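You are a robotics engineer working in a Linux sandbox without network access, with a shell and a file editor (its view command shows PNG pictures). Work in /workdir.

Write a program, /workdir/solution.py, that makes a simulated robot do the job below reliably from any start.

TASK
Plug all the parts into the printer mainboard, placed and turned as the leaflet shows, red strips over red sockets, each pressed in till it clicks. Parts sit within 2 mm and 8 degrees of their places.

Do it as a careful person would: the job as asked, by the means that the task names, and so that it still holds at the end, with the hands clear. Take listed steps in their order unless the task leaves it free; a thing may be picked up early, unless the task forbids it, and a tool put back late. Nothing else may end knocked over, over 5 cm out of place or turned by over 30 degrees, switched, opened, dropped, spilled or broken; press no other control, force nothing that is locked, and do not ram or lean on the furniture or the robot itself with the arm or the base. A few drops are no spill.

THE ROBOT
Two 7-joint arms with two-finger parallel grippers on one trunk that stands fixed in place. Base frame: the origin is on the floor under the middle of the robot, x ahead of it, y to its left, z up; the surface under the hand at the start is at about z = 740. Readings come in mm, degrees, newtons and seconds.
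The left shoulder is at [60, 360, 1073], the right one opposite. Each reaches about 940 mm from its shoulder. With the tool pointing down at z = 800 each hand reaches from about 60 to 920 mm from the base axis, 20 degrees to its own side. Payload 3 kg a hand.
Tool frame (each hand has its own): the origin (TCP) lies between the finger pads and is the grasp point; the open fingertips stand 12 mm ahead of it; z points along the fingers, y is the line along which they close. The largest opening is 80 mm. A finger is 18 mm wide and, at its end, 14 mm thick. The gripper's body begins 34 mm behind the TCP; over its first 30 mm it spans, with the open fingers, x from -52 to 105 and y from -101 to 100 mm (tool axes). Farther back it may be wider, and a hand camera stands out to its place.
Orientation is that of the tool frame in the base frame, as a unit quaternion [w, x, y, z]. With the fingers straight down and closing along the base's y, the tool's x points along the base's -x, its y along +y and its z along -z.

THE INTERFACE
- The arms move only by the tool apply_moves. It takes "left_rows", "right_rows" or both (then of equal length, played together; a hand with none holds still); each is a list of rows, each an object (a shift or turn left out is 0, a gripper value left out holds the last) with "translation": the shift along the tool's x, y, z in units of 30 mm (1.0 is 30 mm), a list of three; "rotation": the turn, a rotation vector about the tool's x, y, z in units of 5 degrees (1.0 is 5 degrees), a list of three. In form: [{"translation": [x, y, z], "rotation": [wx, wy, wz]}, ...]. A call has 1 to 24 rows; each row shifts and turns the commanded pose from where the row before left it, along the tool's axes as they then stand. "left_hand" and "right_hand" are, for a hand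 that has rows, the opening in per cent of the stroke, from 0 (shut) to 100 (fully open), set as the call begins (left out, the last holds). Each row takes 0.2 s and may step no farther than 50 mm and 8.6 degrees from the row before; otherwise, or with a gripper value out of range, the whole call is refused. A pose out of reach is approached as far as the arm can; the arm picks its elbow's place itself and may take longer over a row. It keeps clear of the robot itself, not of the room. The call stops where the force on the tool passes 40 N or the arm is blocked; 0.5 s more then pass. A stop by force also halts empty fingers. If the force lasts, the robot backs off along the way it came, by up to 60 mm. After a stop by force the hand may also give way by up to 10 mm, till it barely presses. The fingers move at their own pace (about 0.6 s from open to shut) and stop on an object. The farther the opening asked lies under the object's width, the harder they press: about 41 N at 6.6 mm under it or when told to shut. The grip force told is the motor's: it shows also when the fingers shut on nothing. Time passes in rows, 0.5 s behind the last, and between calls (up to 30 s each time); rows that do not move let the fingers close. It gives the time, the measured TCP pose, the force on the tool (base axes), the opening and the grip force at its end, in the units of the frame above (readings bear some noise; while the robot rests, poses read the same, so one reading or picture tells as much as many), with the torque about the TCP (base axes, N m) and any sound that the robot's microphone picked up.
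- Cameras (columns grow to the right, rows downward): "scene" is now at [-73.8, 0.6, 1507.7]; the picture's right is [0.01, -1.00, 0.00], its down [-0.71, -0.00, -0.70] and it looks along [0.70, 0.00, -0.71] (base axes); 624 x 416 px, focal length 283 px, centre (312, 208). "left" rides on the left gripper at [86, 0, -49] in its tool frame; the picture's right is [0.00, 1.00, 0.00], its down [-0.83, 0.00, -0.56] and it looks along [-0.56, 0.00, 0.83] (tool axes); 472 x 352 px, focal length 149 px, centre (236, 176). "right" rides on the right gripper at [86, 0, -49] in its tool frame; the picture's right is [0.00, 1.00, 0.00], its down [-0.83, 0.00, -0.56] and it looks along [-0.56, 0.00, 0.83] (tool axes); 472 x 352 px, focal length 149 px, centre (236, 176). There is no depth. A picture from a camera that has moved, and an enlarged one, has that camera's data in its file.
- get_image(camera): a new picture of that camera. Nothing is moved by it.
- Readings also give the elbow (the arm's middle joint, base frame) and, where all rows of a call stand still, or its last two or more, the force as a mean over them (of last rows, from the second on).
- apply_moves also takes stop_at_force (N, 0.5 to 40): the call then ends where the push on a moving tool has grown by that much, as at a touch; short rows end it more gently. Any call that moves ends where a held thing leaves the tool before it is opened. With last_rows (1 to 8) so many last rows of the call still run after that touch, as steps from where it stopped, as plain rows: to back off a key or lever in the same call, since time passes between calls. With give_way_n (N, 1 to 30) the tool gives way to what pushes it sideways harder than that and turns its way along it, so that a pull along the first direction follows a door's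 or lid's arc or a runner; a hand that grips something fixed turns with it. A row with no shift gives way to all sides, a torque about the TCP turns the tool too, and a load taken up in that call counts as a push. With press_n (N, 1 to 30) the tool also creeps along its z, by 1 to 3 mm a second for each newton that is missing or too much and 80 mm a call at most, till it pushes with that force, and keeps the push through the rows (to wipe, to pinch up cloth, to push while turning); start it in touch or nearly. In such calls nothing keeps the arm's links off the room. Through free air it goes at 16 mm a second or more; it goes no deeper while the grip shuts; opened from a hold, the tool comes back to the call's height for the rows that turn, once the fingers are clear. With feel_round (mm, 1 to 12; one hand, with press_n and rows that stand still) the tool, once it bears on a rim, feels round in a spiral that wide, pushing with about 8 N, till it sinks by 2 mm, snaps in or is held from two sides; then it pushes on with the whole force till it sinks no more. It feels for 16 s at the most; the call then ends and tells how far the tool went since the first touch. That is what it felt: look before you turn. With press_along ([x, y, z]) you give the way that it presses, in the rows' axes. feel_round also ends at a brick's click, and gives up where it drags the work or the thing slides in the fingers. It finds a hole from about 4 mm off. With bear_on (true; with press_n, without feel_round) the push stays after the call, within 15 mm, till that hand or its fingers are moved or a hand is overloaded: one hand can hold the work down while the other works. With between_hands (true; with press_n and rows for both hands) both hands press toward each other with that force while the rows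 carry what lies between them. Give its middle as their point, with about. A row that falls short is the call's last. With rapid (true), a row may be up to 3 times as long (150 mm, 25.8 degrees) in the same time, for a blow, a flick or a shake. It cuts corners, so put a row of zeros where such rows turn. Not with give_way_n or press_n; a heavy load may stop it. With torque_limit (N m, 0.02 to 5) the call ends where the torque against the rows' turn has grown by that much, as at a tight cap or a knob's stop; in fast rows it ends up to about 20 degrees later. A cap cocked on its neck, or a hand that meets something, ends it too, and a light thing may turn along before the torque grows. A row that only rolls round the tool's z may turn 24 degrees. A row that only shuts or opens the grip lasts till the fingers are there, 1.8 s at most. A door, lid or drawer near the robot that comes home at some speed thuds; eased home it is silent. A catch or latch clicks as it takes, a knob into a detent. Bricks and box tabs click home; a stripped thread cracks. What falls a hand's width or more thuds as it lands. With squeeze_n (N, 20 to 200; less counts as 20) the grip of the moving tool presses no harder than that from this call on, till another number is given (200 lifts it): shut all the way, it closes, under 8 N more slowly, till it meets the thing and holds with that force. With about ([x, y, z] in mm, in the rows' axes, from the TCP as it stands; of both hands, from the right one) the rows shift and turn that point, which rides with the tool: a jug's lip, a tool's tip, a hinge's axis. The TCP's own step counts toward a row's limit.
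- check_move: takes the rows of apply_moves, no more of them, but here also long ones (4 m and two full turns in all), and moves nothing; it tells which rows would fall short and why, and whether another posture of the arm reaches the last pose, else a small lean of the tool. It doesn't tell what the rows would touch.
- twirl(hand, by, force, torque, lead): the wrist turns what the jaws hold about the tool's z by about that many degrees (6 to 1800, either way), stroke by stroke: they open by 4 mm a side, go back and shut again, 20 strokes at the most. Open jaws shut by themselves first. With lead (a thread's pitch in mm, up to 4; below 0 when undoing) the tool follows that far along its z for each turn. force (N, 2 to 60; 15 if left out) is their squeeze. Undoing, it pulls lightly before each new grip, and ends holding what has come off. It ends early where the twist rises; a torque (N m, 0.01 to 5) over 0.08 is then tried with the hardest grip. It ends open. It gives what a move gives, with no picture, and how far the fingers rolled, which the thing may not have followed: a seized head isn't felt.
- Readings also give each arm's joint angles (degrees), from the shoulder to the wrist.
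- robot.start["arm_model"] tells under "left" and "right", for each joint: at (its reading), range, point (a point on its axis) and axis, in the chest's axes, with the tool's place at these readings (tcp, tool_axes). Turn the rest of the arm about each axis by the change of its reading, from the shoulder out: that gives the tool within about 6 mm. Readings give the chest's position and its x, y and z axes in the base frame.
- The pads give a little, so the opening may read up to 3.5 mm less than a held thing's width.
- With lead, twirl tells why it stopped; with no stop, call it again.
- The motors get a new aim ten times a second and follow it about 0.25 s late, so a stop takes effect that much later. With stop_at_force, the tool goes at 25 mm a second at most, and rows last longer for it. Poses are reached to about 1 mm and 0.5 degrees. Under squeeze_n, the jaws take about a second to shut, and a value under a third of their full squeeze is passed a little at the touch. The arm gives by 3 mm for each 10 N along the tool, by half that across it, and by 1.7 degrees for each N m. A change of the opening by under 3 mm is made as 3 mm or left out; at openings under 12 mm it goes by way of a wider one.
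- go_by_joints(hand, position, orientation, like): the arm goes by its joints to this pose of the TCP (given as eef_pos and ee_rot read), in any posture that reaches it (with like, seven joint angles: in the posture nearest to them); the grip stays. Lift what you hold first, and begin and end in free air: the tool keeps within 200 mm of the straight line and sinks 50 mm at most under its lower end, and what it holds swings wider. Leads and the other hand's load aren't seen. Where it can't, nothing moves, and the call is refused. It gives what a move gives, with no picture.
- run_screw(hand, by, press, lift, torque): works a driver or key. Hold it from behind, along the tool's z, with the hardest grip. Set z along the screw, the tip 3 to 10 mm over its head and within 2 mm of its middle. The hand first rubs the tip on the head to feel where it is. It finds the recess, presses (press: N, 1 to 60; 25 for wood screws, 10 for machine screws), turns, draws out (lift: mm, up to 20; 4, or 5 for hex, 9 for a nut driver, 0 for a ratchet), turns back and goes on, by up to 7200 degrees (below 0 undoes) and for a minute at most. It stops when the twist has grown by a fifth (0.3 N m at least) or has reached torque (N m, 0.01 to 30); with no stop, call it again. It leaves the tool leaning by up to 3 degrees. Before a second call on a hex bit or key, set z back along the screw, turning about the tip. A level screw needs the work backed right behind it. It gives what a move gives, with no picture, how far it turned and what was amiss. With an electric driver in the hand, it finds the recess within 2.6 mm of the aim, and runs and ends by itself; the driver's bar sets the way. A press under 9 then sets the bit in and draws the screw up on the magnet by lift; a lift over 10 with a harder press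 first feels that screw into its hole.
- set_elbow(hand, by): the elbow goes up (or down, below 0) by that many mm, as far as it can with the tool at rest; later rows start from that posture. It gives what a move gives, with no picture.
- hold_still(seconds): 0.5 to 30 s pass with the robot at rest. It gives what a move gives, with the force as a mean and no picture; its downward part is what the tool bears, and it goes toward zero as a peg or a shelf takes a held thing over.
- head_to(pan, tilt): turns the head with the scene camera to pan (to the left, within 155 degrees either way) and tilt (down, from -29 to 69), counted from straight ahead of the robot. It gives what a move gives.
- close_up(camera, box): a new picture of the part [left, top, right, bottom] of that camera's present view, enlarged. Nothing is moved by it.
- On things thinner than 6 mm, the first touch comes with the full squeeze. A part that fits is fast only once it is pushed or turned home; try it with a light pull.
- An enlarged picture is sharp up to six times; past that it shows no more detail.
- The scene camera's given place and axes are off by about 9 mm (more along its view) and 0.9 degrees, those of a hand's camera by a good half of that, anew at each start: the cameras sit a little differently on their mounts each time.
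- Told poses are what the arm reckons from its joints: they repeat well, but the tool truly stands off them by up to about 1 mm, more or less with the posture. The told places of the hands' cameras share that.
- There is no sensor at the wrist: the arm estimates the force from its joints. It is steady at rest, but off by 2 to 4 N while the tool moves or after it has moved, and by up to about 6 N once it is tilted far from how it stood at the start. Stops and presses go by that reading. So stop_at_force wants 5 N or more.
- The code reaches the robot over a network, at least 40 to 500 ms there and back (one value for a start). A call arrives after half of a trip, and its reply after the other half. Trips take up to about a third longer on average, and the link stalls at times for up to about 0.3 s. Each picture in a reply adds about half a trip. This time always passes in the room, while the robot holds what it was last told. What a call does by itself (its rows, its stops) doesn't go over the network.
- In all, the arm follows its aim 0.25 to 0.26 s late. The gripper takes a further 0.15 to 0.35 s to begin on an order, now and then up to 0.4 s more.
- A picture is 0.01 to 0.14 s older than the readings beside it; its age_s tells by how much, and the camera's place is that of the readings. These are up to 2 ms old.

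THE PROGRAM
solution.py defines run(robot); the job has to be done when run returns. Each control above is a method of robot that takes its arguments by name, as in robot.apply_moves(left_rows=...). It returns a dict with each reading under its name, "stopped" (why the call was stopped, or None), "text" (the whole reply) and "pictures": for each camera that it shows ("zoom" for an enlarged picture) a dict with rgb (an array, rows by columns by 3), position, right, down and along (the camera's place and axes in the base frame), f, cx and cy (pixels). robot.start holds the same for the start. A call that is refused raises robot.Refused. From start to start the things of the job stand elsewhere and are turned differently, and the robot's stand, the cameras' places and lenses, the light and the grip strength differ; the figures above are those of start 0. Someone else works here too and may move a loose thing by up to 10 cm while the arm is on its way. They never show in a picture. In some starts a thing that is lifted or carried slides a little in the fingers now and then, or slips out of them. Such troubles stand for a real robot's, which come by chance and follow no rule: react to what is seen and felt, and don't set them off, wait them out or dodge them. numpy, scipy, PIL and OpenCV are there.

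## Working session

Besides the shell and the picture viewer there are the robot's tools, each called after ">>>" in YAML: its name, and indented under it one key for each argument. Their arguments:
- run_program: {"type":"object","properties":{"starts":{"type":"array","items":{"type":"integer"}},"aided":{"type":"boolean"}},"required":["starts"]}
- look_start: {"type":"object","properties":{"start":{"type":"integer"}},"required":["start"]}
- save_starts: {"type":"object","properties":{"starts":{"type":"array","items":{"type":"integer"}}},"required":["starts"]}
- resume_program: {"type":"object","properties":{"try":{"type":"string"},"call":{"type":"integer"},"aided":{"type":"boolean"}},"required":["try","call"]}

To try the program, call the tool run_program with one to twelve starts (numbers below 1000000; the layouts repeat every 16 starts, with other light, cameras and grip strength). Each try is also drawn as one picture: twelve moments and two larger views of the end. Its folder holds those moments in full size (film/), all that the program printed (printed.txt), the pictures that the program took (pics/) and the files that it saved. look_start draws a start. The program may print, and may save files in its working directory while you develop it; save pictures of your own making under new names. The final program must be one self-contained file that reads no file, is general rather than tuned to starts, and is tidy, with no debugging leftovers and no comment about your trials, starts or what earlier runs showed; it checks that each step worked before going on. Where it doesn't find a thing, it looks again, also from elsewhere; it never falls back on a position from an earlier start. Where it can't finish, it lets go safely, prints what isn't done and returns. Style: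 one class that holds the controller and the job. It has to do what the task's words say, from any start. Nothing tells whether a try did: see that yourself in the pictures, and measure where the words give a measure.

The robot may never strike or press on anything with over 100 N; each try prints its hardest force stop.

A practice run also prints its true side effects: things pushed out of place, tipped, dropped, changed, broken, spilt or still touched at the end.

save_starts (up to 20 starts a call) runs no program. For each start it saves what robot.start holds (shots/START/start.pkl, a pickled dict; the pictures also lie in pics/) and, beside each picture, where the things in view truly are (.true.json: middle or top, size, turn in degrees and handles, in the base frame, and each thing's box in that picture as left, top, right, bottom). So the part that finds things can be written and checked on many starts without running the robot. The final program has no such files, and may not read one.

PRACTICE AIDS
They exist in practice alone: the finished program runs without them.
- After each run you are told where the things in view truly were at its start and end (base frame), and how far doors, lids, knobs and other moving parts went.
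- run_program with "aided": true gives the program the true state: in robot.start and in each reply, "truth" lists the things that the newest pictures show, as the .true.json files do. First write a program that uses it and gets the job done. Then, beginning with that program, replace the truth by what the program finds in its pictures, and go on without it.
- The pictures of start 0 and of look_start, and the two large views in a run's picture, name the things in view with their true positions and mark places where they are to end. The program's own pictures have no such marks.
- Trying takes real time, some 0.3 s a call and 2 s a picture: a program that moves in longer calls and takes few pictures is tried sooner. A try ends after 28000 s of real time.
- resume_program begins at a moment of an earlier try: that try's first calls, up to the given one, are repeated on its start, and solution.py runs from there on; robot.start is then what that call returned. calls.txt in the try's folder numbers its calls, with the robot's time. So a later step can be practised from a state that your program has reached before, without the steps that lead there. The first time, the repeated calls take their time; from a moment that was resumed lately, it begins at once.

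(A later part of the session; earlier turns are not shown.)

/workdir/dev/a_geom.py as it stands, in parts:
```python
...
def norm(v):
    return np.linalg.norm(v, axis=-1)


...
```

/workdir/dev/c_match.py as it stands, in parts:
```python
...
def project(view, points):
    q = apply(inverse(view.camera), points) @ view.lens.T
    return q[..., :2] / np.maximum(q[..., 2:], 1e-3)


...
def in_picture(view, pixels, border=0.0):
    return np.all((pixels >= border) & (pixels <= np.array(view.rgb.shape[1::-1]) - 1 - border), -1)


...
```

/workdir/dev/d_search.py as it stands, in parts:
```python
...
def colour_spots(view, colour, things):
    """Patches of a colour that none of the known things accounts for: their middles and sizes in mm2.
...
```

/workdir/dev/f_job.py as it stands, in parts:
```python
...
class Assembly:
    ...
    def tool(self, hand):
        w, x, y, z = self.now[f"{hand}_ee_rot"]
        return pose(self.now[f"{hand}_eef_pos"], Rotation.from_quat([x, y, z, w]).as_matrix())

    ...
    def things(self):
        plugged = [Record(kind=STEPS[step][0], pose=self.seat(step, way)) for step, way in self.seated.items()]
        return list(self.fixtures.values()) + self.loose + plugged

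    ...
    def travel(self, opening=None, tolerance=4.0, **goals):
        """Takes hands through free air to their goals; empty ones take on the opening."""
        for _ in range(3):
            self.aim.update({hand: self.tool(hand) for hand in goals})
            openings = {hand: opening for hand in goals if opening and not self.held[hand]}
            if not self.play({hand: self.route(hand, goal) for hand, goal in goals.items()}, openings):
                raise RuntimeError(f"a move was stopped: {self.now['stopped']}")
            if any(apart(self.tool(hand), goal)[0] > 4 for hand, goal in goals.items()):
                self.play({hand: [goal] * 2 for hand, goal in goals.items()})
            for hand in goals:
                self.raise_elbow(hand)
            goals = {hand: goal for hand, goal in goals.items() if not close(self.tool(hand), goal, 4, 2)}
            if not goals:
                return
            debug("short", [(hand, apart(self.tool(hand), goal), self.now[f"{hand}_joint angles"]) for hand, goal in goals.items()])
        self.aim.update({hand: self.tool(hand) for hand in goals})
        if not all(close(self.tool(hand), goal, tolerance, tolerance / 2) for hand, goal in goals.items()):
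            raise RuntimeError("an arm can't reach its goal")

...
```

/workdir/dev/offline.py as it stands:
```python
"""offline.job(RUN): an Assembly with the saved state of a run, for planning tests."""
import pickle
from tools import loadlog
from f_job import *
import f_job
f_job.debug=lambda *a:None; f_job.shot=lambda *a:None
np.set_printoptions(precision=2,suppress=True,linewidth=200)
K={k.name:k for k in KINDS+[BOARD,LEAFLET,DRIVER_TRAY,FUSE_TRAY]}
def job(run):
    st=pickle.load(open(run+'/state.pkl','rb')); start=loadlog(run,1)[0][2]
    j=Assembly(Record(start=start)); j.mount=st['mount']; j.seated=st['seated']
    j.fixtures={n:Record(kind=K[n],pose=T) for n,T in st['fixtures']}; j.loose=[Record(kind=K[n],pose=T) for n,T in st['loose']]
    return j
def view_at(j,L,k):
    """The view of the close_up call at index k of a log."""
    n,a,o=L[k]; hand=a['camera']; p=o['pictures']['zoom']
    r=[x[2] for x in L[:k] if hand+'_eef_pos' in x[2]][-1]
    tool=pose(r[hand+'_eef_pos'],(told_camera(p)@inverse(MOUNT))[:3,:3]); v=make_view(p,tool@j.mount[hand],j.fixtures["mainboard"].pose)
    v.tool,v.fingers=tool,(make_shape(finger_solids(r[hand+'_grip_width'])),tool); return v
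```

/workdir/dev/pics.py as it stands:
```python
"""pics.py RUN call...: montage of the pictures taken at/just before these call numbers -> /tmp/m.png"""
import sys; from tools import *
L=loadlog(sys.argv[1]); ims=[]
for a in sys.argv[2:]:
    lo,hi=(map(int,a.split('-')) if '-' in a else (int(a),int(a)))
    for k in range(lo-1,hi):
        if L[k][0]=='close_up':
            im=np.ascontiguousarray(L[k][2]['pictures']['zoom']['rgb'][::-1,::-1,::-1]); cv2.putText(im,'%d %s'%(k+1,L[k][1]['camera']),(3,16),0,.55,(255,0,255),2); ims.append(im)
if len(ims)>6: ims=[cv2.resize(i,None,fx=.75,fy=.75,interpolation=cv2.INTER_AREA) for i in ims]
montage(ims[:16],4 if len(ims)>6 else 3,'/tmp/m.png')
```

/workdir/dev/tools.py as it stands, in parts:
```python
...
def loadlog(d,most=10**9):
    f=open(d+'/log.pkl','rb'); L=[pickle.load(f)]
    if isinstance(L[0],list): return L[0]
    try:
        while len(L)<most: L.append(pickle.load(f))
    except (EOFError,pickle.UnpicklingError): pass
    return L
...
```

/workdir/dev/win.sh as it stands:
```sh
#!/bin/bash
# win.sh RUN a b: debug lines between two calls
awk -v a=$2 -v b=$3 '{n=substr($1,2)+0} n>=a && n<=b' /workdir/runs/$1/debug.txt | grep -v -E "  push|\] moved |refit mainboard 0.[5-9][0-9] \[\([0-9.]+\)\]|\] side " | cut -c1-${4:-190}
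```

View /workdir/runs/021_start98/film.png

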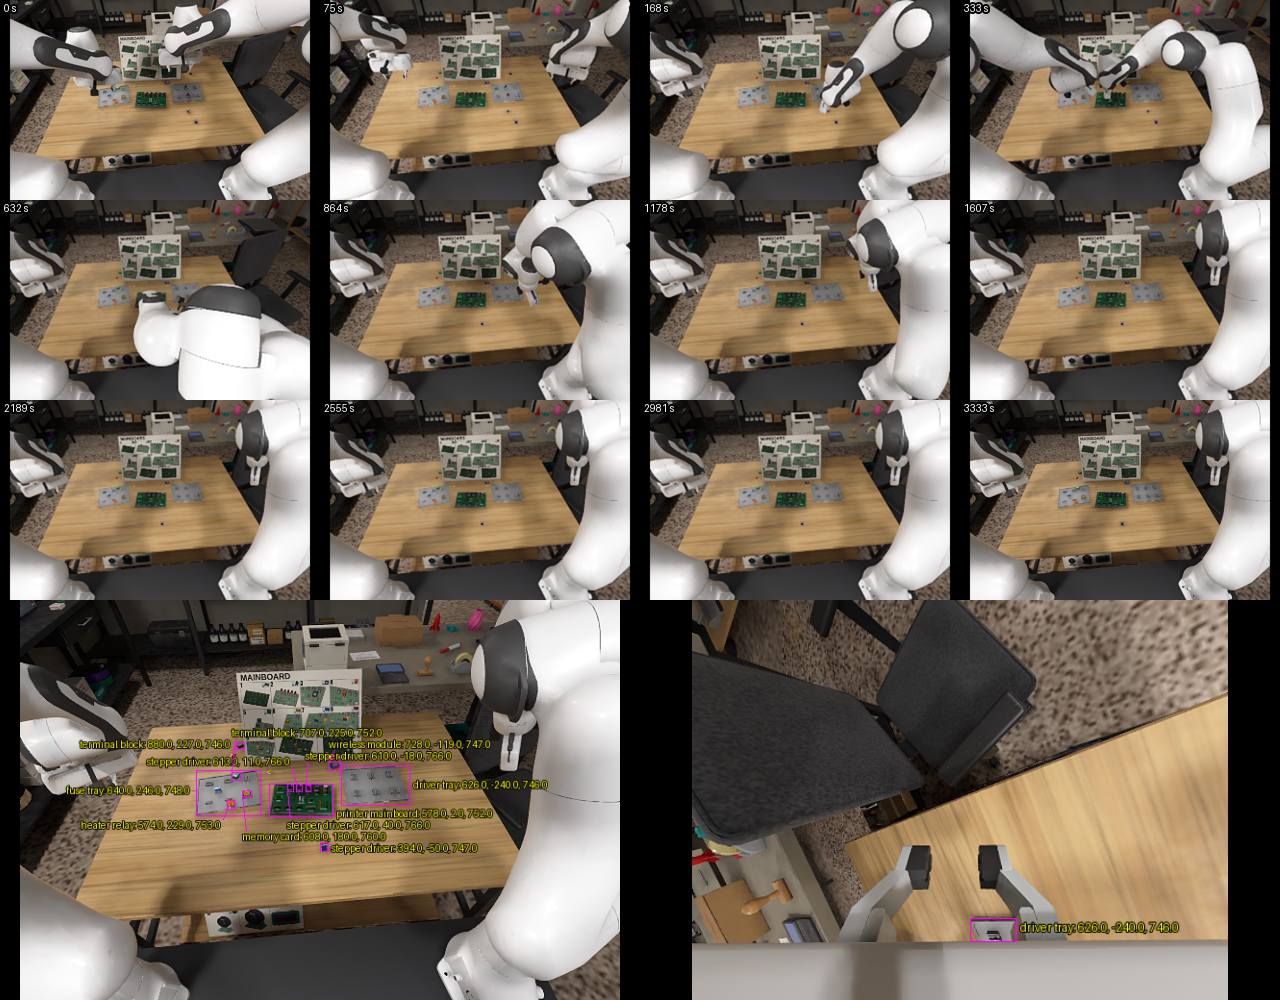

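```bash
cd /workdir && dev/win.sh 021_start98 372 422 250 | head -30; cat > dev/joints.py <<'E'
"""joints.py RUN hand a b: joint readings per call"""
import sys; from tools import *
L=loadlog('/workdir/runs/'+sys.argv[1],int(sys.argv[4])+1); h=sys.argv[2]
for k in range(int(sys.argv[3]),min(int(sys.argv[4]),len(L))):
    n,a,o=L[k]
    if h+'_eef_pos' in o and (h+'_rows' in a or a.get('hand')==h):
        m=[l[l.find('(row'):][:90] for l in o['text'].split('\n') if l.startswith(h+' hand')]
        print(k,n[:5],len(a.get(h+'_rows',[])),np.round(o[h+'_eef_pos']).astype(int),np.round(o[h+'_joint angles']).astype(int),np.round(o[h+'_elbow']).astype(int),*m)
E
python3 dev/joints.py 021_start98 right 372 432 | head -60
```

```text
[374 576] again stepper driver 0.70 215.51 [-0.22 -0.4   0.02] [-0.46  0.16 -0.55]
[379 587] approached [ 0.31 -0.16 -0.86]
[380 587] again stepper driver 0.45 149.69 [ 0.03  0.03 -0.16] [-0.14  0.04  0.11]
[382 589] gripped 19.80 20.40 39.50 [ 0.6 -3.5  0.7]
[385 594] in hand 1 stepper driver 0.65 19.80 [ 0.11  0.01 -1.1 ] [0.05 1.31 0.29] along -0.77
[385 594] place [(11.2), (10.9), (10.9), (11.2), (11.2), (11.2), (11.2), (11.2), (11.2), (11.2), (10.6), (11.2)]
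[385 594] PUT DOWN stepper driver [387.87 -49.99 756.17] [ 0.67 -0.   -0.74]
[387 601] elbow right -212.03 None
[393 613] approached [ 0.03  0.21 -0.14]
[400 623] elbow right -203.15 None
[400 623] short [('right', ((460.19323115404467), (175.96686758888305)), [119.3, 48.3, -54.8, 135.3, 164.9, -9.7, 117.4])]
[404 627] elbow right -199.01 None
[404 627] short [('right', ((456.62913836066133), (177.4633666620529)), [117.9, 47.3, -54.5, 135.0, 164.7, -10.3, 117.7])]
[408 631] elbow right -196.31 None
[408 631] short [('right', ((452.00894902645456), (178.68270684010224)), [117.0, 46.3, -54.6, 135.2, 164.6, -10.4, 117.6])]
[408 631] SETBACK advance Run an arm can't reach its goal
[412 635] elbow right -194.97 None
[412 635] short [('right', ((448.14232114362954), (179.98874476710034)), [116.4, 46.1, -54.8, 135.2, 164.8, -10.6, 117.9])]
[416 640] elbow right -191.76 None
[416 640] short [('right', ((443.54108039729533), (179.09614066820606)), [115.5, 45.0, -54.9, 135.4, 164.6, -10.7, 117.8])]
[420 644] elbow right -188.03 None
[420 644] short [('right', ((439.3232295246861), (178.18057823789565)), [114.1, 44.3, -54.6, 135.1, 164.4, -11.3, 117.5])]
[420 644] SETBACK advance Run an arm can't reach its goal
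372 apply 23 [ 867 -321  802] [-3 60  5 73 62 31 81] [ 375 -371 1160]
374 apply 12 [ 889 -298  769] [-1 69  4 61 60 31 85] [ 385 -357 1109]
375 apply 2 [ 890 -298  770] [ 0 69  4 61 59 30 86] [ 385 -355 1109]
376 apply 2 [ 889 -298  770] [ 0 69  4 62 60 31 86] [ 385 -356 1110]
377 apply 2 [ 889 -297  770] [ 0 69  4 61 60 31 86] [ 385 -356 1109]
378 apply 11 [ 898 -288  756] [ 1 74  3 55 58 32 89] [ 386 -349 1082]
380 apply 1 [ 898 -288  756] [ 1 74  3 55 58 32 89] [ 386 -349 1082]
381 apply 1 [ 899 -288  756] [ 1 74  3 55 58 32 89] [ 386 -349 1082]
382 apply 4 [ 899 -287  762] [ 1 73  3 56 58 32 89] [ 386 -349 1087]
383 apply 9 [ 857 -332  825] [-4 55  5 78 62 31 80] [ 366 -374 1187]
385 apply 16 [326 -49 826] [131  50 -56 135 162 -10 106] [ -68 -110 1241]
386 set_e 0 [326 -49 826] [131  50 -56 135 162 -10 106] [ -68 -110 1240] 1
387 apply 17 [375 -49 772] [120  59 -50 129 162  -4 107] [ -36  -70 1189]
388 apply 2 [375 -50 771] [120  60 -50 129 162  -3 107] [ -37  -70 1188]
389 apply 2 [375 -50 771] [120  59 -50 129 162  -3 107] [ -34  -70 1191]
390 apply 2 [374 -50 770] [121  60 -50 129 162  -3 107] [ -38  -70 1188]
391 apply 2 [375 -50 772] [120  59 -50 128 162  -4 107] [ -34  -70 1189]
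392 apply 12 [388 -50 756] [118  62 -49 127 162  -2 107] [ -28  -62 1173]
393 apply 1 [388 -50 756] [118  62 -49 127 162  -2 107] [ -28  -62 1173]
394 apply 1 [388 -50 756] [118  62 -49 127 162  -2 107] [ -28  -62 1173]
395 apply 8 [344 -50 803] [127  54 -53 133 162  -7 107] [ -58  -93 1219]
396 apply 24 [ 368 -105  816] [120  48 -55 136 165  -9 117] [ -13  -94 1248] (row 4: joint 5, 7 at its end (1 is at the shoulder); short by 7.0 mm and 3.0 degrees)
397 apply 5 [ 368 -103  816] [119  48 -55 135 165 -10 117] [ -12  -94 1248] (row 1: joint 5, 7 at its end (1 is at the shoulder); short by 18.0 mm and 7.0 degrees)
398 apply 2 [ 369 -103  816] [119  48 -55 135 165 -10 117] [ -12  -94 1248]
399 set_e 0 [ 369 -103  816] [119  48 -55 135 165 -10 117] [ -12  -94 1248] 1
400 apply 24 [ 371 -106  818] [119  48 -55 135 165 -10 118] [  -9  -94 1249] (row 1: joint 5, 7 at its end (1 is at the shoulder); short by 6.0 mm and 3.0 degrees)
401 apply 2 [ 372 -106  818] [118  47 -54 135 165 -10 118] [  -5  -95 1252] (row 1: joint 5, 7 at its end (1 is at the shoulder); short by 9.0 mm and 4.0 degrees)
402 apply 2 [ 371 -106  818] [118  47 -54 135 165 -10 118] [  -5  -95 1252]
403 set_e 0 [ 372 -106  818] [118  47 -54 135 165 -10 118] [  -5  -95 1252] 1
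404 apply 24 [ 374 -109  820] [117  46 -55 135 164 -10 118] [   1  -96 1257] (row 1: joint 5, 7 at its end (1 is at the shoulder); short by 6.0 mm and 3.0 degrees)
405 apply 1 [ 374 -109  820] [117  46 -55 135 165 -10 118] [   1  -96 1257]
406 apply 2 [ 374 -109  820] [117  46 -55 135 165 -10 118] [   1  -96 1257]
407 set_e 0 [ 374 -109  820] [117  46 -55 135 165 -10 118] [   1  -96 1257] 1
408 apply 24 [ 376 -112  822] [116  46 -55 135 165 -11 118] [   5  -97 1258] (row 1: joint 5, 7 at its end (1 is at the shoulder); short by 6.0 mm and 3.0 degrees)
409 apply 1 [ 376 -112  822] [116  46 -55 135 165 -11 118] [   4  -97 1258]
410 apply 2 [ 376 -112  822] [116  46 -55 135 165 -11 118] [   4  -97 1258]
411 set_e 0 [ 376 -112  822] [116  46 -55 135 165 -11 118] [   4  -97 1258] 1
412 apply 24 [ 378 -116  824] [116  45 -55 135 165 -11 118] [  10  -99 1263] (row 1: joint 5, 7 at its end (1 is at the shoulder); short by 5.0 mm and 3.0 degrees)
413 apply 1 [ 378 -116  824] [116  45 -55 135 165 -11 118] [  10  -99 1263]
414 apply 2 [ 378 -116  824] [116  45 -55 135 165 -11 118] [  10  -99 1263]
415 set_e 0 [ 378 -116  824] [116  45 -55 135 165 -11 118] [  10  -99 1263] 1
416 apply 24 [ 381 -119  825] [114  44 -55 135 164 -11 118] [  17 -100 1266] (row 1: joint 5, 7 at its end (1 is at the shoulder); short by 5.0 mm and 3.0 degrees)
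417 apply 1 [ 382 -119  825] [114  44 -55 135 164 -11 118] [  17 -100 1266]
418 apply 2 [ 382 -119  825] [114  44 -54 135 164 -11 118] [  17 -100 1266]
419 set_e 0 [ 382 -119  825] [114  44 -55 135 164 -11 118] [  17 -100 1266] 1
420 apply 24 [ 383 -123  827] [113  43 -55 135 164 -12 118] [  23 -103 1271] (row 1: joint 5, 7 at its end (1 is at the shoulder); short by 5.0 mm and 3.0 degrees)
421 apply 1 [ 383 -123  827] [113  43 -55 135 164 -12 118] [  23 -103 1271]
422 apply 2 [ 383 -123  827] [113  43 -55 135 164 -12 118] [  23 -103 1271]
423 set_e 0 [ 383 -123  827] [113  43 -55 135 164 -12 118] [  23 -103 1271] 1
424 apply 24 [ 385 -126  828] [113  43 -55 136 165 -11 118] [  26 -103 1272] (row 1: joint 5, 7 at its end (1 is at the shoulder); short by 5.0 mm and 3.0 degrees)
425 apply 1 [ 385 -126  828] [113  43 -55 136 165 -11 118] [  26 -104 1272]
426 apply 2 [ 385 -126  828] [113  43 -55 136 165 -11 118] [  26 -103 1272]
427 set_e 0 [ 385 -127  828] [113  43 -55 136 165 -11 118] [  26 -103 1272] 1
428 apply 24 [ 388 -130  830] [111  42 -55 135 165 -12 118] [  33 -106 1276] (row 1: joint 5, 7 at its end (1 is at the shoulder); short by 5.0 mm and 3.0 degrees)
429 apply 2 [ 388 -130  830] [111  42 -55 135 165 -12 118] [  33 -106 1276]
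430 set_e 0 [ 388 -130  830] [111  42 -55 135 165 -12 118] [  33 -106 1276] 1
431 apply 24 [ 390 -134  831] [110  41 -54 135 164 -12 118] [  39 -108 1280] (row 1: joint 5, 7 at its end (1 is at the shoulder); short by 5.0 mm and 3.0 degrees)
```

```bash
cd /workdir && dev/win.sh 021_start100 341 410 200 | grep -v -E "refit|rough|fixtures" | head -24; echo ...; python3 dev/brief.py runs/021_start100 | cut -c1-160 | grep -v "no stepper" | sed -n '6,30p'; grep -n -B3 -A1 "PICK stepper" runs/021_start100/debug.txt | tail -6 | cut -c1-200
```

```text
[341 458] SITS stepper driver None 0.75 236.63 239.44 268.51 [ 0.54 -0.33 -0.47] [-0.3  -0.73 -0.38]
[341 458] SEATED stepper driver []
[341 458] PICK stepper driver [ 844.72 -265.01  747.22] right 6.55 28.40 [13.76 -0.    2.58] [-0.99  0.   -0.14] [ 0.24  0.3  -0.92]
[344 468] again stepper driver 0.72 194.99 [ 0.07  0.17 -0.03] [ 0.1  -0.04 -0.13]
[350 477] approached [ 0.69 -0.56 -0.07]
[351 477] again stepper driver 0.61 193.45 [0.04 0.14 0.76] [-0.04  0.19  0.01]
[353 480] gripped 19.90 20.40 32.40 [2.4 1.  0.4]
[356 483] in hand 1 stepper driver 0.70 19.90 [-0.62  0.08  0.02] [-0.16  0.24 -0.01] along 0.50
[356 483] PASS stepper driver right -1.03 [-0.    0.65 -0.76]
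[357 488] REPLY None stopped in row 18 (right hand): the held thing left the tool; the commanded pose is now the measured one
[357 488] SETBACK advance Run a move was stopped: stopped in row 18 (right hand): the held thing left the tool; the commanded pose is now the measured one
[381 539] elbow right 39.97 None
[382 539] inspect blue [ 631.8  -102.53  750.  ] []
[407 571] SETBACK advance Run no stepper driver is found that can be taken
...
341/458s stepp [ 844 -265 747] right 6.55 2 pass 
 357 !! advance Run a move was stopped: stopped in row 18 (right hand): the held thing left the to 
1148/1827s wirel [ 579 -280 746] right 12.24 plug (T 0.85) OK[] 
1190/1874s heate [777 43 747] left 4 29.70 put 
1247/1973s heate [430 47 747] left 11.19 2 pass plug (T 0.26) OK[] 
1312/2054s termi [503 270 746] left 11.37 2 pass plug (F 6.09) OFFSET (T -0.06) OK[] 
1389/2145s termi [859 312 746] left 10.47 2 pass 
 1407 !! advance Run a move was stopped: stopped in row 1 (left hand): the held thing left the tool 
1475/2292s termi [ 510 -129 746] right 11.50 pass plug (T 0.17) OK[] 
1543/2373s yello [754 131 742] left 5.37 23 
 1547 !! advance Run the fingers didn't get down to the yellow fuse 
1599/2474s yello [754 131 742] left 3.55 26 put 
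1657/2572s yello [433 45 742] left 8.39 26 pass plug (T 0.39) OK[] 
1724/2656s blue [676 321 755 ] left 16.00 1 plug (T 1.49) OK[] 
1774/2711s red [488 175 742] left 8.42 26 pass plug (T -0.18) OK[] 
1836/2793s memor [634 228 759] left 16.00 1 plug (T 1.08) OK[] 
1917/2882s stepp [729 126 747] left 11.50 2 pass plug (T 0.32) OK[]
--
972-[1916 2882] refit mainboard 0.68 [(0.68)]
973-[1916 2882] moved mainboard [ 0.02 -0.05  0.04] [-0.03  0.04  0.07]
974-[1917 2882] SITS wireless module None 0.84 401.39 559.23 568.70 [0.07 0.07 0.58] [-0.25  0.86  0.44]
975:[1917 2882] PICK stepper driver [729.88 126.43 747.22] left 11.50 28.40 [ 3.85  0.   -4.06] [-0.96  0.    0.28] [ 0.02 -0.   -1.  ]
976-[1920 2892] again stepper driver 0.76 200.34 [-0.16  0.19 -0.16] [-0.02 -0.11 -0.35]
```

```bash
cd /workdir && dev/win.sh 021_start101 1075 1182 200 | grep -v -E "refit|rough" | head -40; grep -E "\-> red|fixtures" runs/021_start101/debug.txt | cut -c1-200 | head -5
```

```text
[1088 1538] REPLY snap 
[1088 1538] pushed True -0.02 [-1.9  0.3 14.3]
[1089 1540] ERROR blue fuse [ 0.19  0.52 -0.32] (0, 0)
[1094 1544] SITS blue fuse None 0.69 74.16 95.94 84.81 [-0.01  0.12  0.39] [-0.18  0.14 -0.45]
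[1094 1544] SEATED blue fuse []
[1094 1544] SWEEP red fuse [922.07 306.64 742.38] left 34.30 60 [ 0. 22.  0.] [ 0.51  0.29 -0.81]
[1096 1552] elbow right -46.87 None
[1098 1554] again red fuse 0.69 245.64 [-0.04  0.99  0.04] [ 0.02  0.03 -0.07]
[1103 1563] approached [-0.98 -0.55  0.11]
[1112 1582] inspect red [925.29 317.76 743.1 ] [('red fuse', (0.64), 131)]
[1112 1582]   -> red fuse [927.95 320.14 742.38] 87.38
[1112 1582] SWEEP red fuse [927.95 320.14 742.38] left 31.82 60 [21.   36.37  0.  ] [ 0.51  0.29 -0.81]
[1114 1592] again red fuse 0.69 244.76 [-0.06  0.94  0.04] [ 0.03  0.05 -0.04]
[1120 1602] approached [ 0.17  0.79 -0.42]
[1129 1622] inspect red [943.05 344.98 743.35] [('red fuse', (0.63), 114)]
[1129 1622]   -> red fuse [946.38 347.34 742.38] 87.38
[1129 1622] SETBACK advance Run no red fuse is found that can be taken
[1143 1653] fixtures [(array([717.2,  17. , 739.7]), (-98.3)), (array([937.1,  -3.6, 740.6]), (-85.2)), (array([774.6, 243.1, 739.6]), (-89.3)), (array([ 775.4, -239.7,  739.9]), (-90.2))]
[1176 1703] inspect red [601.43 595.9  750.  ] []
[1180 1708] inspect red [945.08 344.92 741.9 ] [('red fuse', (0.58), 98)]
[1180 1708]   -> red fuse [945.51 347.   742.38] 87.38
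[1180 1708] SETBACK advance Run no red fuse is found that can be taken
[22 37] fixtures [(array([716.1,  16.3, 740.1]), (-98.5)), (array([936.7,  -3.2, 741.2]), (-85.3)), (array([774.8, 240. , 739.4]), (-89.6)), (array([ 774.7, -239.4,  740. ]), (-90.2))]
[75 111]   -> red fuse [922.07 306.64 742.38] 87.38
[469 657] fixtures [(array([717.2,  16.7, 740. ]), (-98.3)), (array([936.9,  -3.6, 740.2]), (-85.2)), (array([775. , 239.9, 739.7]), (-89.5)), (array([ 771.3, -242.4,  740.1]), (-90.3))]
[767 1103] fixtures [(array([717.4,  16.7, 739.9]), (-98.4)), (array([936.8,  -3.2, 741.6]), (-85.3)), (array([774.7, 240. , 739.6]), (-89.5)), (array([ 771.6, -242.7,  740.3]), (-90.2))]
[1112 1582]   -> red fuse [927.95 320.14 742.38] 87.38
```

```bash
cd /workdir && sed -n '110,260p' dev/e_plan.py; grep -E "inspect|  -> " runs/021_start100/debug.txt | awk '{n=substr($1,2)+0} n>357 && n<1200' | cut -c1-170 | head -30
```

```text
def make_grasp(part, deepest, points, give=0.9):
    """The grasp that comes as near to the deepest one (in the part's frame) as the surroundings let it, if any."""
    local = apply(inverse(deepest), part.kind.cloud)
    passed = local[(np.abs(local[:, 0]) < PAD_SIDE + 1) & (local[:, 2] < TIP + 0.3), 1]
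    if not len(passed):
        return None
    deepest, width, best = deepest @ shift(y=(passed.min() + passed.max()) / 2), np.ptp(passed), None
    for gap, margin in ((4.0, 3.0), (2.5, 1.5), (1.6, 0.7)):
        opening = max(width + 2 * gap, 12.0)
        short = max(0.5 - headroom(part.pose @ deepest, gripper_boxes(width, opening), points, margin), 0)
        if short > 25:
            continue
        T = deepest @ shift(z=-short)
        middle, held, patch = pinch(apply(inverse(T), part.kind.cloud), give)
        merit = np.sqrt(np.prod(np.clip(patch, 0, 7))) + margin
        if patch.min() > 1.2 and patch.max() > 2.5 and abs(middle) < gap - 1 and (best is None or merit > best.merit):
            best = Record(tool=T, opening=opening, width=held, merit=merit, thin=patch[1] < 3)
        if short == 0:
            break
    return best


def gripped(kind, T):
    """Where a part at this pose in the tool's frame may get to as the fingers shut: squared up by them, or not quite."""
    jaws = T[:3, np.argmax(np.abs(T[1, :3]))]
    middle = apply(T, kind.middle)
    square = Rotation.align_vectors([[0, np.sign(jaws[1]), 0]], [jaws])[0].as_rotvec(degrees=True)
    shares = np.linspace(1, 0, 1 + int(norm(square) / 6))
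    poses = [shift(*middle) @ turn(*share * square) @ shift(*-middle) @ T for share in shares]
    return [shift(y=-pinch(apply(U, kind.cloud))[0]) @ U for U in poses]


def top_grips(kind):
    """Tool poses, in the part's frame, that can plug the part in: from its top, shutting along its y."""
    return [shift(z=kind.tips + TIP) @ turn(z=yaw) @ DOWN for yaw in (0, 180)]


def side_grips(kind):
    """Tool poses that hold the part's lower end, with the camera on the pins' side, and leave its top free."""
    corners = [(x, 0, z) for x in (-PAD_SIDE, PAD_SIDE) for z in (PAD_BACK, TIP)]
    for yaw, lean, more in itertools.product((0, 90, 180, 270), (-8, 0, 8, 16, 24, 35, 50, 70, 90), (0, 3, 6)):
        T = turn(z=yaw) @ turn(y=90 - lean) @ shift(z=-4)
        yield shift(z=kind.split + more - apply(T, corners)[:, 2].max()) @ T


def square_grips(part):
    """Tool poses that shut along one of the part's axes, from above."""
    down = -part.pose[2, :3]
    for jaws in np.vstack([np.eye(3), -np.eye(3)]):
        if abs(jaws @ down) < 0.7:
            along = unit(down - (down @ jaws) * jaws)
            T = pose(part.kind.middle, np.c_[np.cross(jaws, along), jaws, along])
            for lean, offset in itertools.product(LEANS, (0, -4, 4, -8, 8, -12, 12)):
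                yield T @ turn(y=lean) @ shift(offset, 0, -4)


def skew_grips(part):
    """Tool poses that shut along any level line, from above."""
    middle = inverse(part.pose) @ pose(apply(part.pose, part.kind.middle))
    for yaw, lean, offset in itertools.product(range(0, 360, 15), (0, -16, 16, -32, 32, -48, 48), (0, -5, 5, -10, 10)):
        yield middle @ turn(z=yaw) @ DOWN @ turn(y=lean) @ shift(offset, 0, -4)


def taking_grasp(kind, held, width, top):
    """The grasp with which the other hand takes a part, held so in fingers this far apart, by its top."""
    level = shift(z=2 * TABLE) @ inverse(held)
    giver = np.vstack([BODY_CLOUD, FINGER_CLOUD + np.sign(FINGER_CLOUD) * [0, width / 2, 0]])
    return make_grasp(Record(kind=kind, pose=level @ held), top, apply(level, giver))


def handover_pose(giver, held, grip, point, failed):
    """The best pose for a hand to hold a part out at the point, for the other to take with this grip; and its slack."""
    taker = held @ grip
    across = unit([0, 0, 1] - taker[:3, 2])
    down = [0, 0, 1] + taker[:3, 2] + 0.02 * np.array([1, 0, 0])
    down = unit(down - (down @ across) * across)
    wanted = np.array([[0, -SIDE[giver], 0], [0, 0, -1], [SIDE[giver], 0, 0]]).T
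    level = pose(axes=wanted @ np.array([across, down, np.cross(across, down)]))
    boxes, options = gripper_boxes(20, 30), []
    for yaw, roll in itertools.product((0, -15, 15, -30, 30), (0, -20, 20, -40, 40)):
        T = turn(z=yaw) @ turn(y=roll) @ level
        T[:3, 3] = point - T[:3, :3] @ held[:3, 3]
        lowest = min(apply(tool, [(x, side * y, z) for x0, x1, _, y, z in boxes for x in (x0, x1) for side in (-1, 1)])[:, 2].min()
                     for tool in (T, T @ taker))
        T[2, 3] += max(TABLE + 60 - lowest, 0)
        spare = min(slack(giver, T), slack(OTHER[giver], T @ taker), slack(OTHER[giver], T @ taker @ shift(z=-40)))
        failures = sum(close(T, U, 40, 25) for U in failed)
        options.append((min(spare, 15) - 0.1 * np.hypot(yaw, roll) - 12 * failures, spare, T))
        if spare > 15 and not failures:
            break
    return max(options, key=lambda option: option[0])[:0:-1]


def sweeps(part, points):
    """Level pushes with a finger that get a part farther from what stands round it.

    Each has the hand's opening, the tool's poses before and after, and a merit: the room that the part gains,
    less something for a finger that leans, above all over the part.
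    """
    cloud, middle = apply(part.pose, part.kind.cloud[::3]), middle_of(part)
    low, high = cloud[:, 2].min(), cloud[:, 2].max()
    points = points[points[:, 2] > low + 1]

    def room(point):
        return (norm((points - point)[:, :2]) - 0.5 * (points[:, 2] - low)).min(initial=45)

    for course, length in itertools.product(range(0, 360, 30), (20, 40, 70)):
        frame = shift(*middle[:2]) @ turn(z=course)
        own, others = apply(inverse(frame), cloud), apply(inverse(frame), points)
        gain = room(apply(frame, (length, 0, 0))) - room(middle)
        lane = np.all((others > [0, own[:, 1].min() + 1, 0]) & (others < own.max(0) + [length, -1, 0]), 1)
        if gain < 4 or lane.any():
            continue
        for opening, yaw, lean in itertools.product((14, 60), range(0, 360, 30), LEANS):
            T, boxes = turn(z=yaw) @ DOWN @ turn(y=lean), gripper_boxes(opening, opening)
            tip = apply(T, box(2 * PAD_SIDE, (opening / 2, opening / 2 + 14.4), (TIP - 1, TIP)))
            T[:3, 3] = (own[:, 0].min() - 2 - tip[:, 0].max(), -tip[tip[:, 2] < tip[:, 2].min() + 3, 1].mean(),
                        low + np.clip(0.25 * (high - low), 0.8, 3) - tip[:, 2].min())
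            path = [frame @ shift(x) @ T for x in np.linspace(0, length + 2, 2 + length // 15)]
            if headroom(path[0], boxes, cloud, 0.5, 0) > 0 and all(headroom(U, boxes, points, 1.5) > 0 for U in path):
                yield Record(opening=opening, start=path[0], end=path[-1], merit=gain - 30 * T[2, 2] + 25 * min(T[0, 2], 0))


def middle_of(part):
    return apply(part.pose, part.kind.middle)


def settled(part, fixtures):
    """The part's pose, put square on the level or into the holder where it is seen to rest."""
    T, kind = part.pose, part.kind
    for thing in fixtures:
        for own, at in thing.kind.holders:
            for home in (thing.pose @ shift(*at) @ turn(z=yaw) for yaw in (0, 180) if own is kind):
                if close(T, home, 3.5, 6):
                    return home
    rest = min(kind.rests, key=lambda rest: norm(rest[2, :3] - T[2, :3]))
    if norm(rest[2, :3] - T[2, :3]) < np.radians(3):
        level = turn(*np.degrees(np.cross(T[:3, :3] @ rest[2, :3], [0, 0, 1])))
        T = shift(*apply(T, kind.middle)) @ level @ shift(*-apply(T, kind.middle)) @ T
    floors = [TABLE] + [TABLE + thing.kind.floor for thing in fixtures if np.all(
        np.abs(apply(inverse(thing.pose) @ T, kind.middle)[:2]) < thing.kind.half)]
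    gap = min(np.array(floors) - apply(T, kind.cloud)[:, 2].min(), key=abs)
    return shift(z=gap if gap > -2 else 0) @ T
[382 539] inspect blue [ 631.8  -102.53  750.  ] []
[499 724] inspect blue [1087.16 -585.56  750.  ] [('stepper driver', (0.38), 50)]
[679 1028] inspect blue [1084.8  -584.94  750.  ] [('stepper driver', (0.31), 30)]
[945 1478] inspect blue [675.6   69.56 750.  ] []
[950 1487] inspect blue [1077.73 -579.39  750.  ] [('stepper driver', (0.34), 35)]
[997 1567] inspect blue [675.67  69.2  750.  ] []
[1090 1724] inspect blue [676.13  69.54 750.  ] []
```

```bash
cd /workdir && python3 dev/pics.py runs/021_start100 372-407 2>&1 | tail -3; grep -E "fixtures" runs/021_start100/debug.txt | head -2 | cut -c1-220
```

```text
[22 37] fixtures [(array([628.3,  40.6, 739.8]), (-100.1)), (array([821. ,  24.9, 740.9]), (-90.9)), (array([674.7, 290.5, 739.3]), (-90.2)), (array([ 674.8, -189.8,  740.1]), (-90.2))]
[373 518] fixtures [(array([628. ,  41.1, 739.8]), (-100.0)), (array([821.2,  24.8, 740.4]), (-90.9)), (array([674.3, 290.4, 739.2]), (-90.2)), (array([ 674.3, -189.7,  740.1]), (-90.3))]
```

View /tmp/m.png

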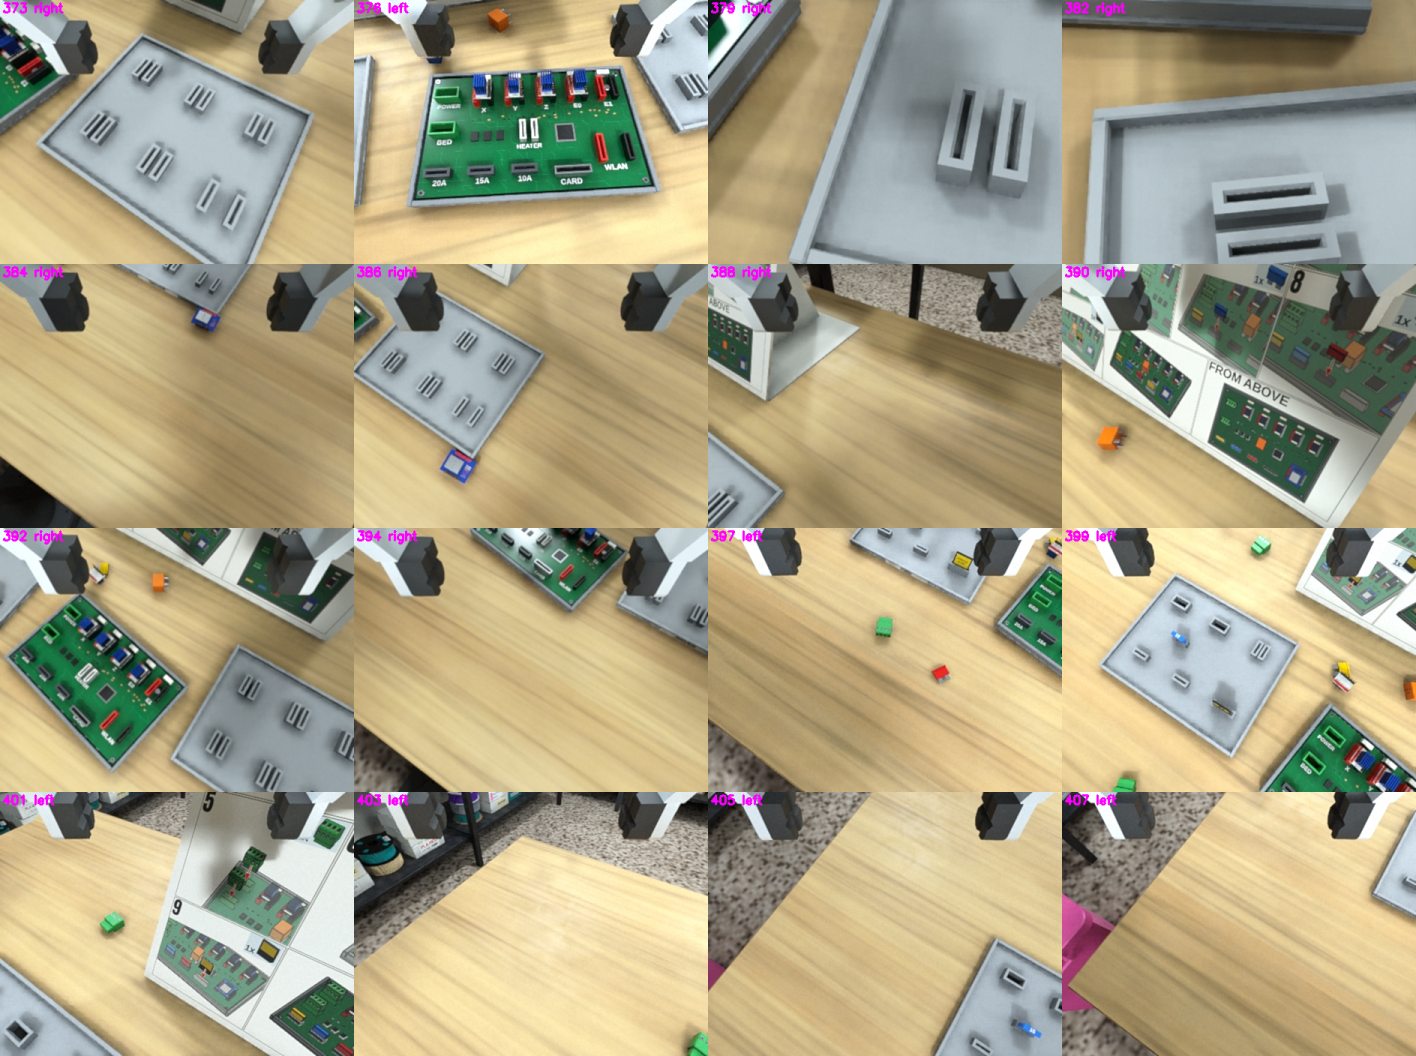

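```bash
cd /workdir; cat > solution.py <<'E'
import numpy as np
from scipy.spatial.transform import Rotation
def show(tag, r, h="right"):
    m=[l[:230] for l in r["text"].split("\n") if l.startswith(h+" hand") or "joints" in l.split(":")[0] and "allow" not in l]
    print(tag, r["time"], r[h+"_eef_pos"], r[h+"_ee_rot"], r[h+"_joint angles"], r.get("stopped"), m)
def run(robot):
    r = robot.start; show("start", r)
    w,x,y,z = r["right_ee_rot"]; R = Rotation.from_quat([x,y,z,w]).as_matrix()
    r = robot.apply_moves(right_rows=[{"translation": list(R.T @ [0,0,1.0])}]*5 + [{}]); show("up", r)
    q = (Rotation.from_euler("z",-30,degrees=True)*Rotation.from_euler("y",180,degrees=True)).as_quat()
    for pos in ([540,-520,990],[500,-300,990],r["right_eef_pos"]):
        try:
            r = robot.go_by_joints(hand="right", position=list(map(float,pos)), orientation=[float(q[3]),*map(float,q[:3])], like=[13.5, 5.9, 5.7, 118.5, -0.7, 55.5, 19.5]); show("joints", r); break
        except robot.Refused as e: print("refused", e)
    r = robot.apply_moves(right_rows=[{}]*3); show("still", r)
E
```

```text
(no output)
```

>>> resume_program:
  try: "021_start98"
  call: 408

```text
start 98: the program ran to its end; ended at 641 s after 3 calls; force stops 0; side effects: none; picture: runs/022_start98/film.png
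truly, at the start (base frame, mm): printer mainboard middle [578.0, 4.0, 752.0], turned -97.0 degrees; stepper driver middle [813.0, -305.0, 747.0], turned -142.0 degrees; stepper driver middle [663.0, -240.0, 757.0], turned 90.0 degrees; stepper driver middle [386.0, -245.0, 747.0], turned 175.0 degrees; stepper driver middle [461.0, -219.0, 747.0], turned 71.0 degrees; stepper driver middle [587.0, -240.0, 757.0], turned -90.0 degrees; wireless module middle [728.0, -119.0, 747.0], turned 15.0 degrees; heater relay middle [574.0, 229.0, 753.0], turned 16.0 degrees; memory card middle [608.0, 180.0, 760.0], turned -83.0 degrees; terminal block middle [880.0, 227.0, 746.0], turned -57.0 degrees; terminal block middle [707.0, 225.0, 752.0], turned -124.0 degrees; blade fuse middle [723.0, 109.0, 742.0], turned 39.0 degrees; blade fuse middle [638.0, 277.0, 756.0], turned -83.0 degrees; fuse tray middle [640.0, 246.0, 748.0], turned -83.0 degrees; driver tray middle [625.0, -240.0, 746.0], turned -90.0 degrees; leaflet middle [870.0, -16.0, 873.0], turned -92.0 degrees
truly, at the end (base frame, mm): printer mainboard middle [578.0, 2.0, 752.0], turned -97.0 degrees; stepper driver middle [394.0, -50.0, 747.0], turned -180.0 degrees; stepper driver middle [613.0, 11.0, 766.0], turned -97.0 degrees; stepper driver middle [610.0, -18.0, 766.0], turned -97.0 degrees; stepper driver middle [617.0, 40.0, 766.0], turned -97.0 degrees; wireless module middle [728.0, -119.0, 747.0], turned 15.0 degrees; heater relay middle [574.0, 229.0, 753.0], turned 16.0 degrees; memory card middle [608.0, 180.0, 760.0], turned -83.0 degrees; terminal block middle [880.0, 227.0, 746.0], turned -57.0 degrees; terminal block middle [707.0, 225.0, 752.0], turned -124.0 degrees; blade fuse middle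 [723.0, 109.0, 742.0], turned 39.0 degrees; blade fuse middle [638.0, 277.0, 756.0], turned -83.0 degrees; fuse tray middle [640.0, 246.0, 748.0], turned -83.0 degrees; driver tray middle [626.0, -240.0, 746.0], turned -90.0 degrees
start 632.2 [376.3, -112.0, 821.8] [-0.016, 0.911, -0.243, 0.333] [116.4, 46.0, -54.8, 135.2, 164.8, -10.7, 117.9] None ['right hand out of reach, approached as far as the arm can: row 1 (row 1: joint 5, 7 at its end (1 is at the shoulder); short by 6.0 mm and 3.0 degrees)']
up 634.2 [376.7, -112.7, 971.1] [-0.015, 0.911, -0.243, 0.333] [135.4, 24.4, -78.7, 136.5, 152.1, -28.6, 113.8] None []
joints 639.0 [539.6, -520.4, 989.3] [-0.001, 0.26, 0.966, 0.001] [8.5, -1.2, -27.0, 132.7, -0.5, 48.5, 11.9] None []
still 640.4 [539.9, -520.0, 989.5] [-0.001, 0.26, 0.966, 0.001] [8.5, -1.1, -27.0, 132.7, -0.5, 48.5, 12.0] None []
```

```bash
cd /workdir/dev && cat > /tmp/b.py <<'E'
import sys,time; sys.path.insert(0,'/workdir/dev')
from tools import *
import offline,f_job
from f_job import *
R='/workdir/runs/021_start100'
L=loadlog(R,640); j=offline.job(R); j.seated={k:0 for k in range(4)}
j.loose=[]
P=np.array([730,126,747.])
for k in range(383,630):
    if L[k][0]!='close_up' or L[k][1]['box'][2]-L[k][1]['box'][0]<100: continue
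    v=offline.view_at(j,L,k)
    if not in_picture(v,project(v,P[None]),3)[0]: continue
    out=[]
    for c in ('blue','red','gold','black'):
        out+=[(c,int(s.area)) for s in colour_spots(v,c,j.things()) if norm((s.point-P)[:2])<30]
    print(k,L[k][1]['camera'],int(norm(v.camera[:3,3]-P)),out)
E
python3 /tmp/b.py 2>&1 | cut -c1-200 | head -50
```

```text
391 right 364 [('gold', 190)]
396 left 442 [('blue', 61), ('red', 34), ('gold', 64), ('black', 58)]
398 left 307 [('red', 40), ('gold', 208)]
409 left 457 []
410 right 548 [('gold', 49)]
413 left 235 [('blue', 47), ('red', 56), ('gold', 74)]
417 left 292 []
423 left 237 [('blue', 45), ('red', 51), ('gold', 79)]
441 left 334 [('red', 25), ('gold', 139)]
443 left 277 [('red', 22), ('gold', 242)]
453 left 467 [('gold', 45)]
454 right 509 []
457 left 255 [('blue', 52), ('red', 40), ('gold', 34), ('black', 100)]
461 left 267 [('blue', 55), ('red', 35), ('gold', 163), ('black', 54)]
467 left 254 [('blue', 49), ('red', 39), ('gold', 34), ('black', 102)]
478 right 376 []
485 left 318 [('red', 28), ('gold', 172)]
501 left 467 [('gold', 53)]
502 right 503 []
505 left 258 [('blue', 49), ('red', 34), ('black', 68)]
509 left 270 [('blue', 68), ('gold', 169), ('black', 73)]
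515 left 258 [('blue', 47), ('red', 30), ('black', 78)]
526 right 370 []
533 left 313 [('red', 33), ('gold', 185)]
544 left 459 [('gold', 32)]
545 right 550 [('gold', 41)]
549 left 235 [('blue', 46), ('red', 56), ('gold', 77)]
553 left 291 []
559 left 236 [('blue', 46), ('red', 50), ('gold', 80)]
577 left 333 [('red', 28), ('gold', 144)]
579 left 276 [('red', 28), ('gold', 234)]
588 left 467 [('gold', 45)]
589 right 503 []
592 left 259 [('blue', 47), ('red', 34), ('black', 88)]
596 left 272 [('blue', 70), ('gold', 166), ('black', 77)]
602 left 259 [('blue', 52), ('red', 27), ('black', 110)]
613 right 369 []
620 left 313 [('red', 28), ('gold', 194)]
```

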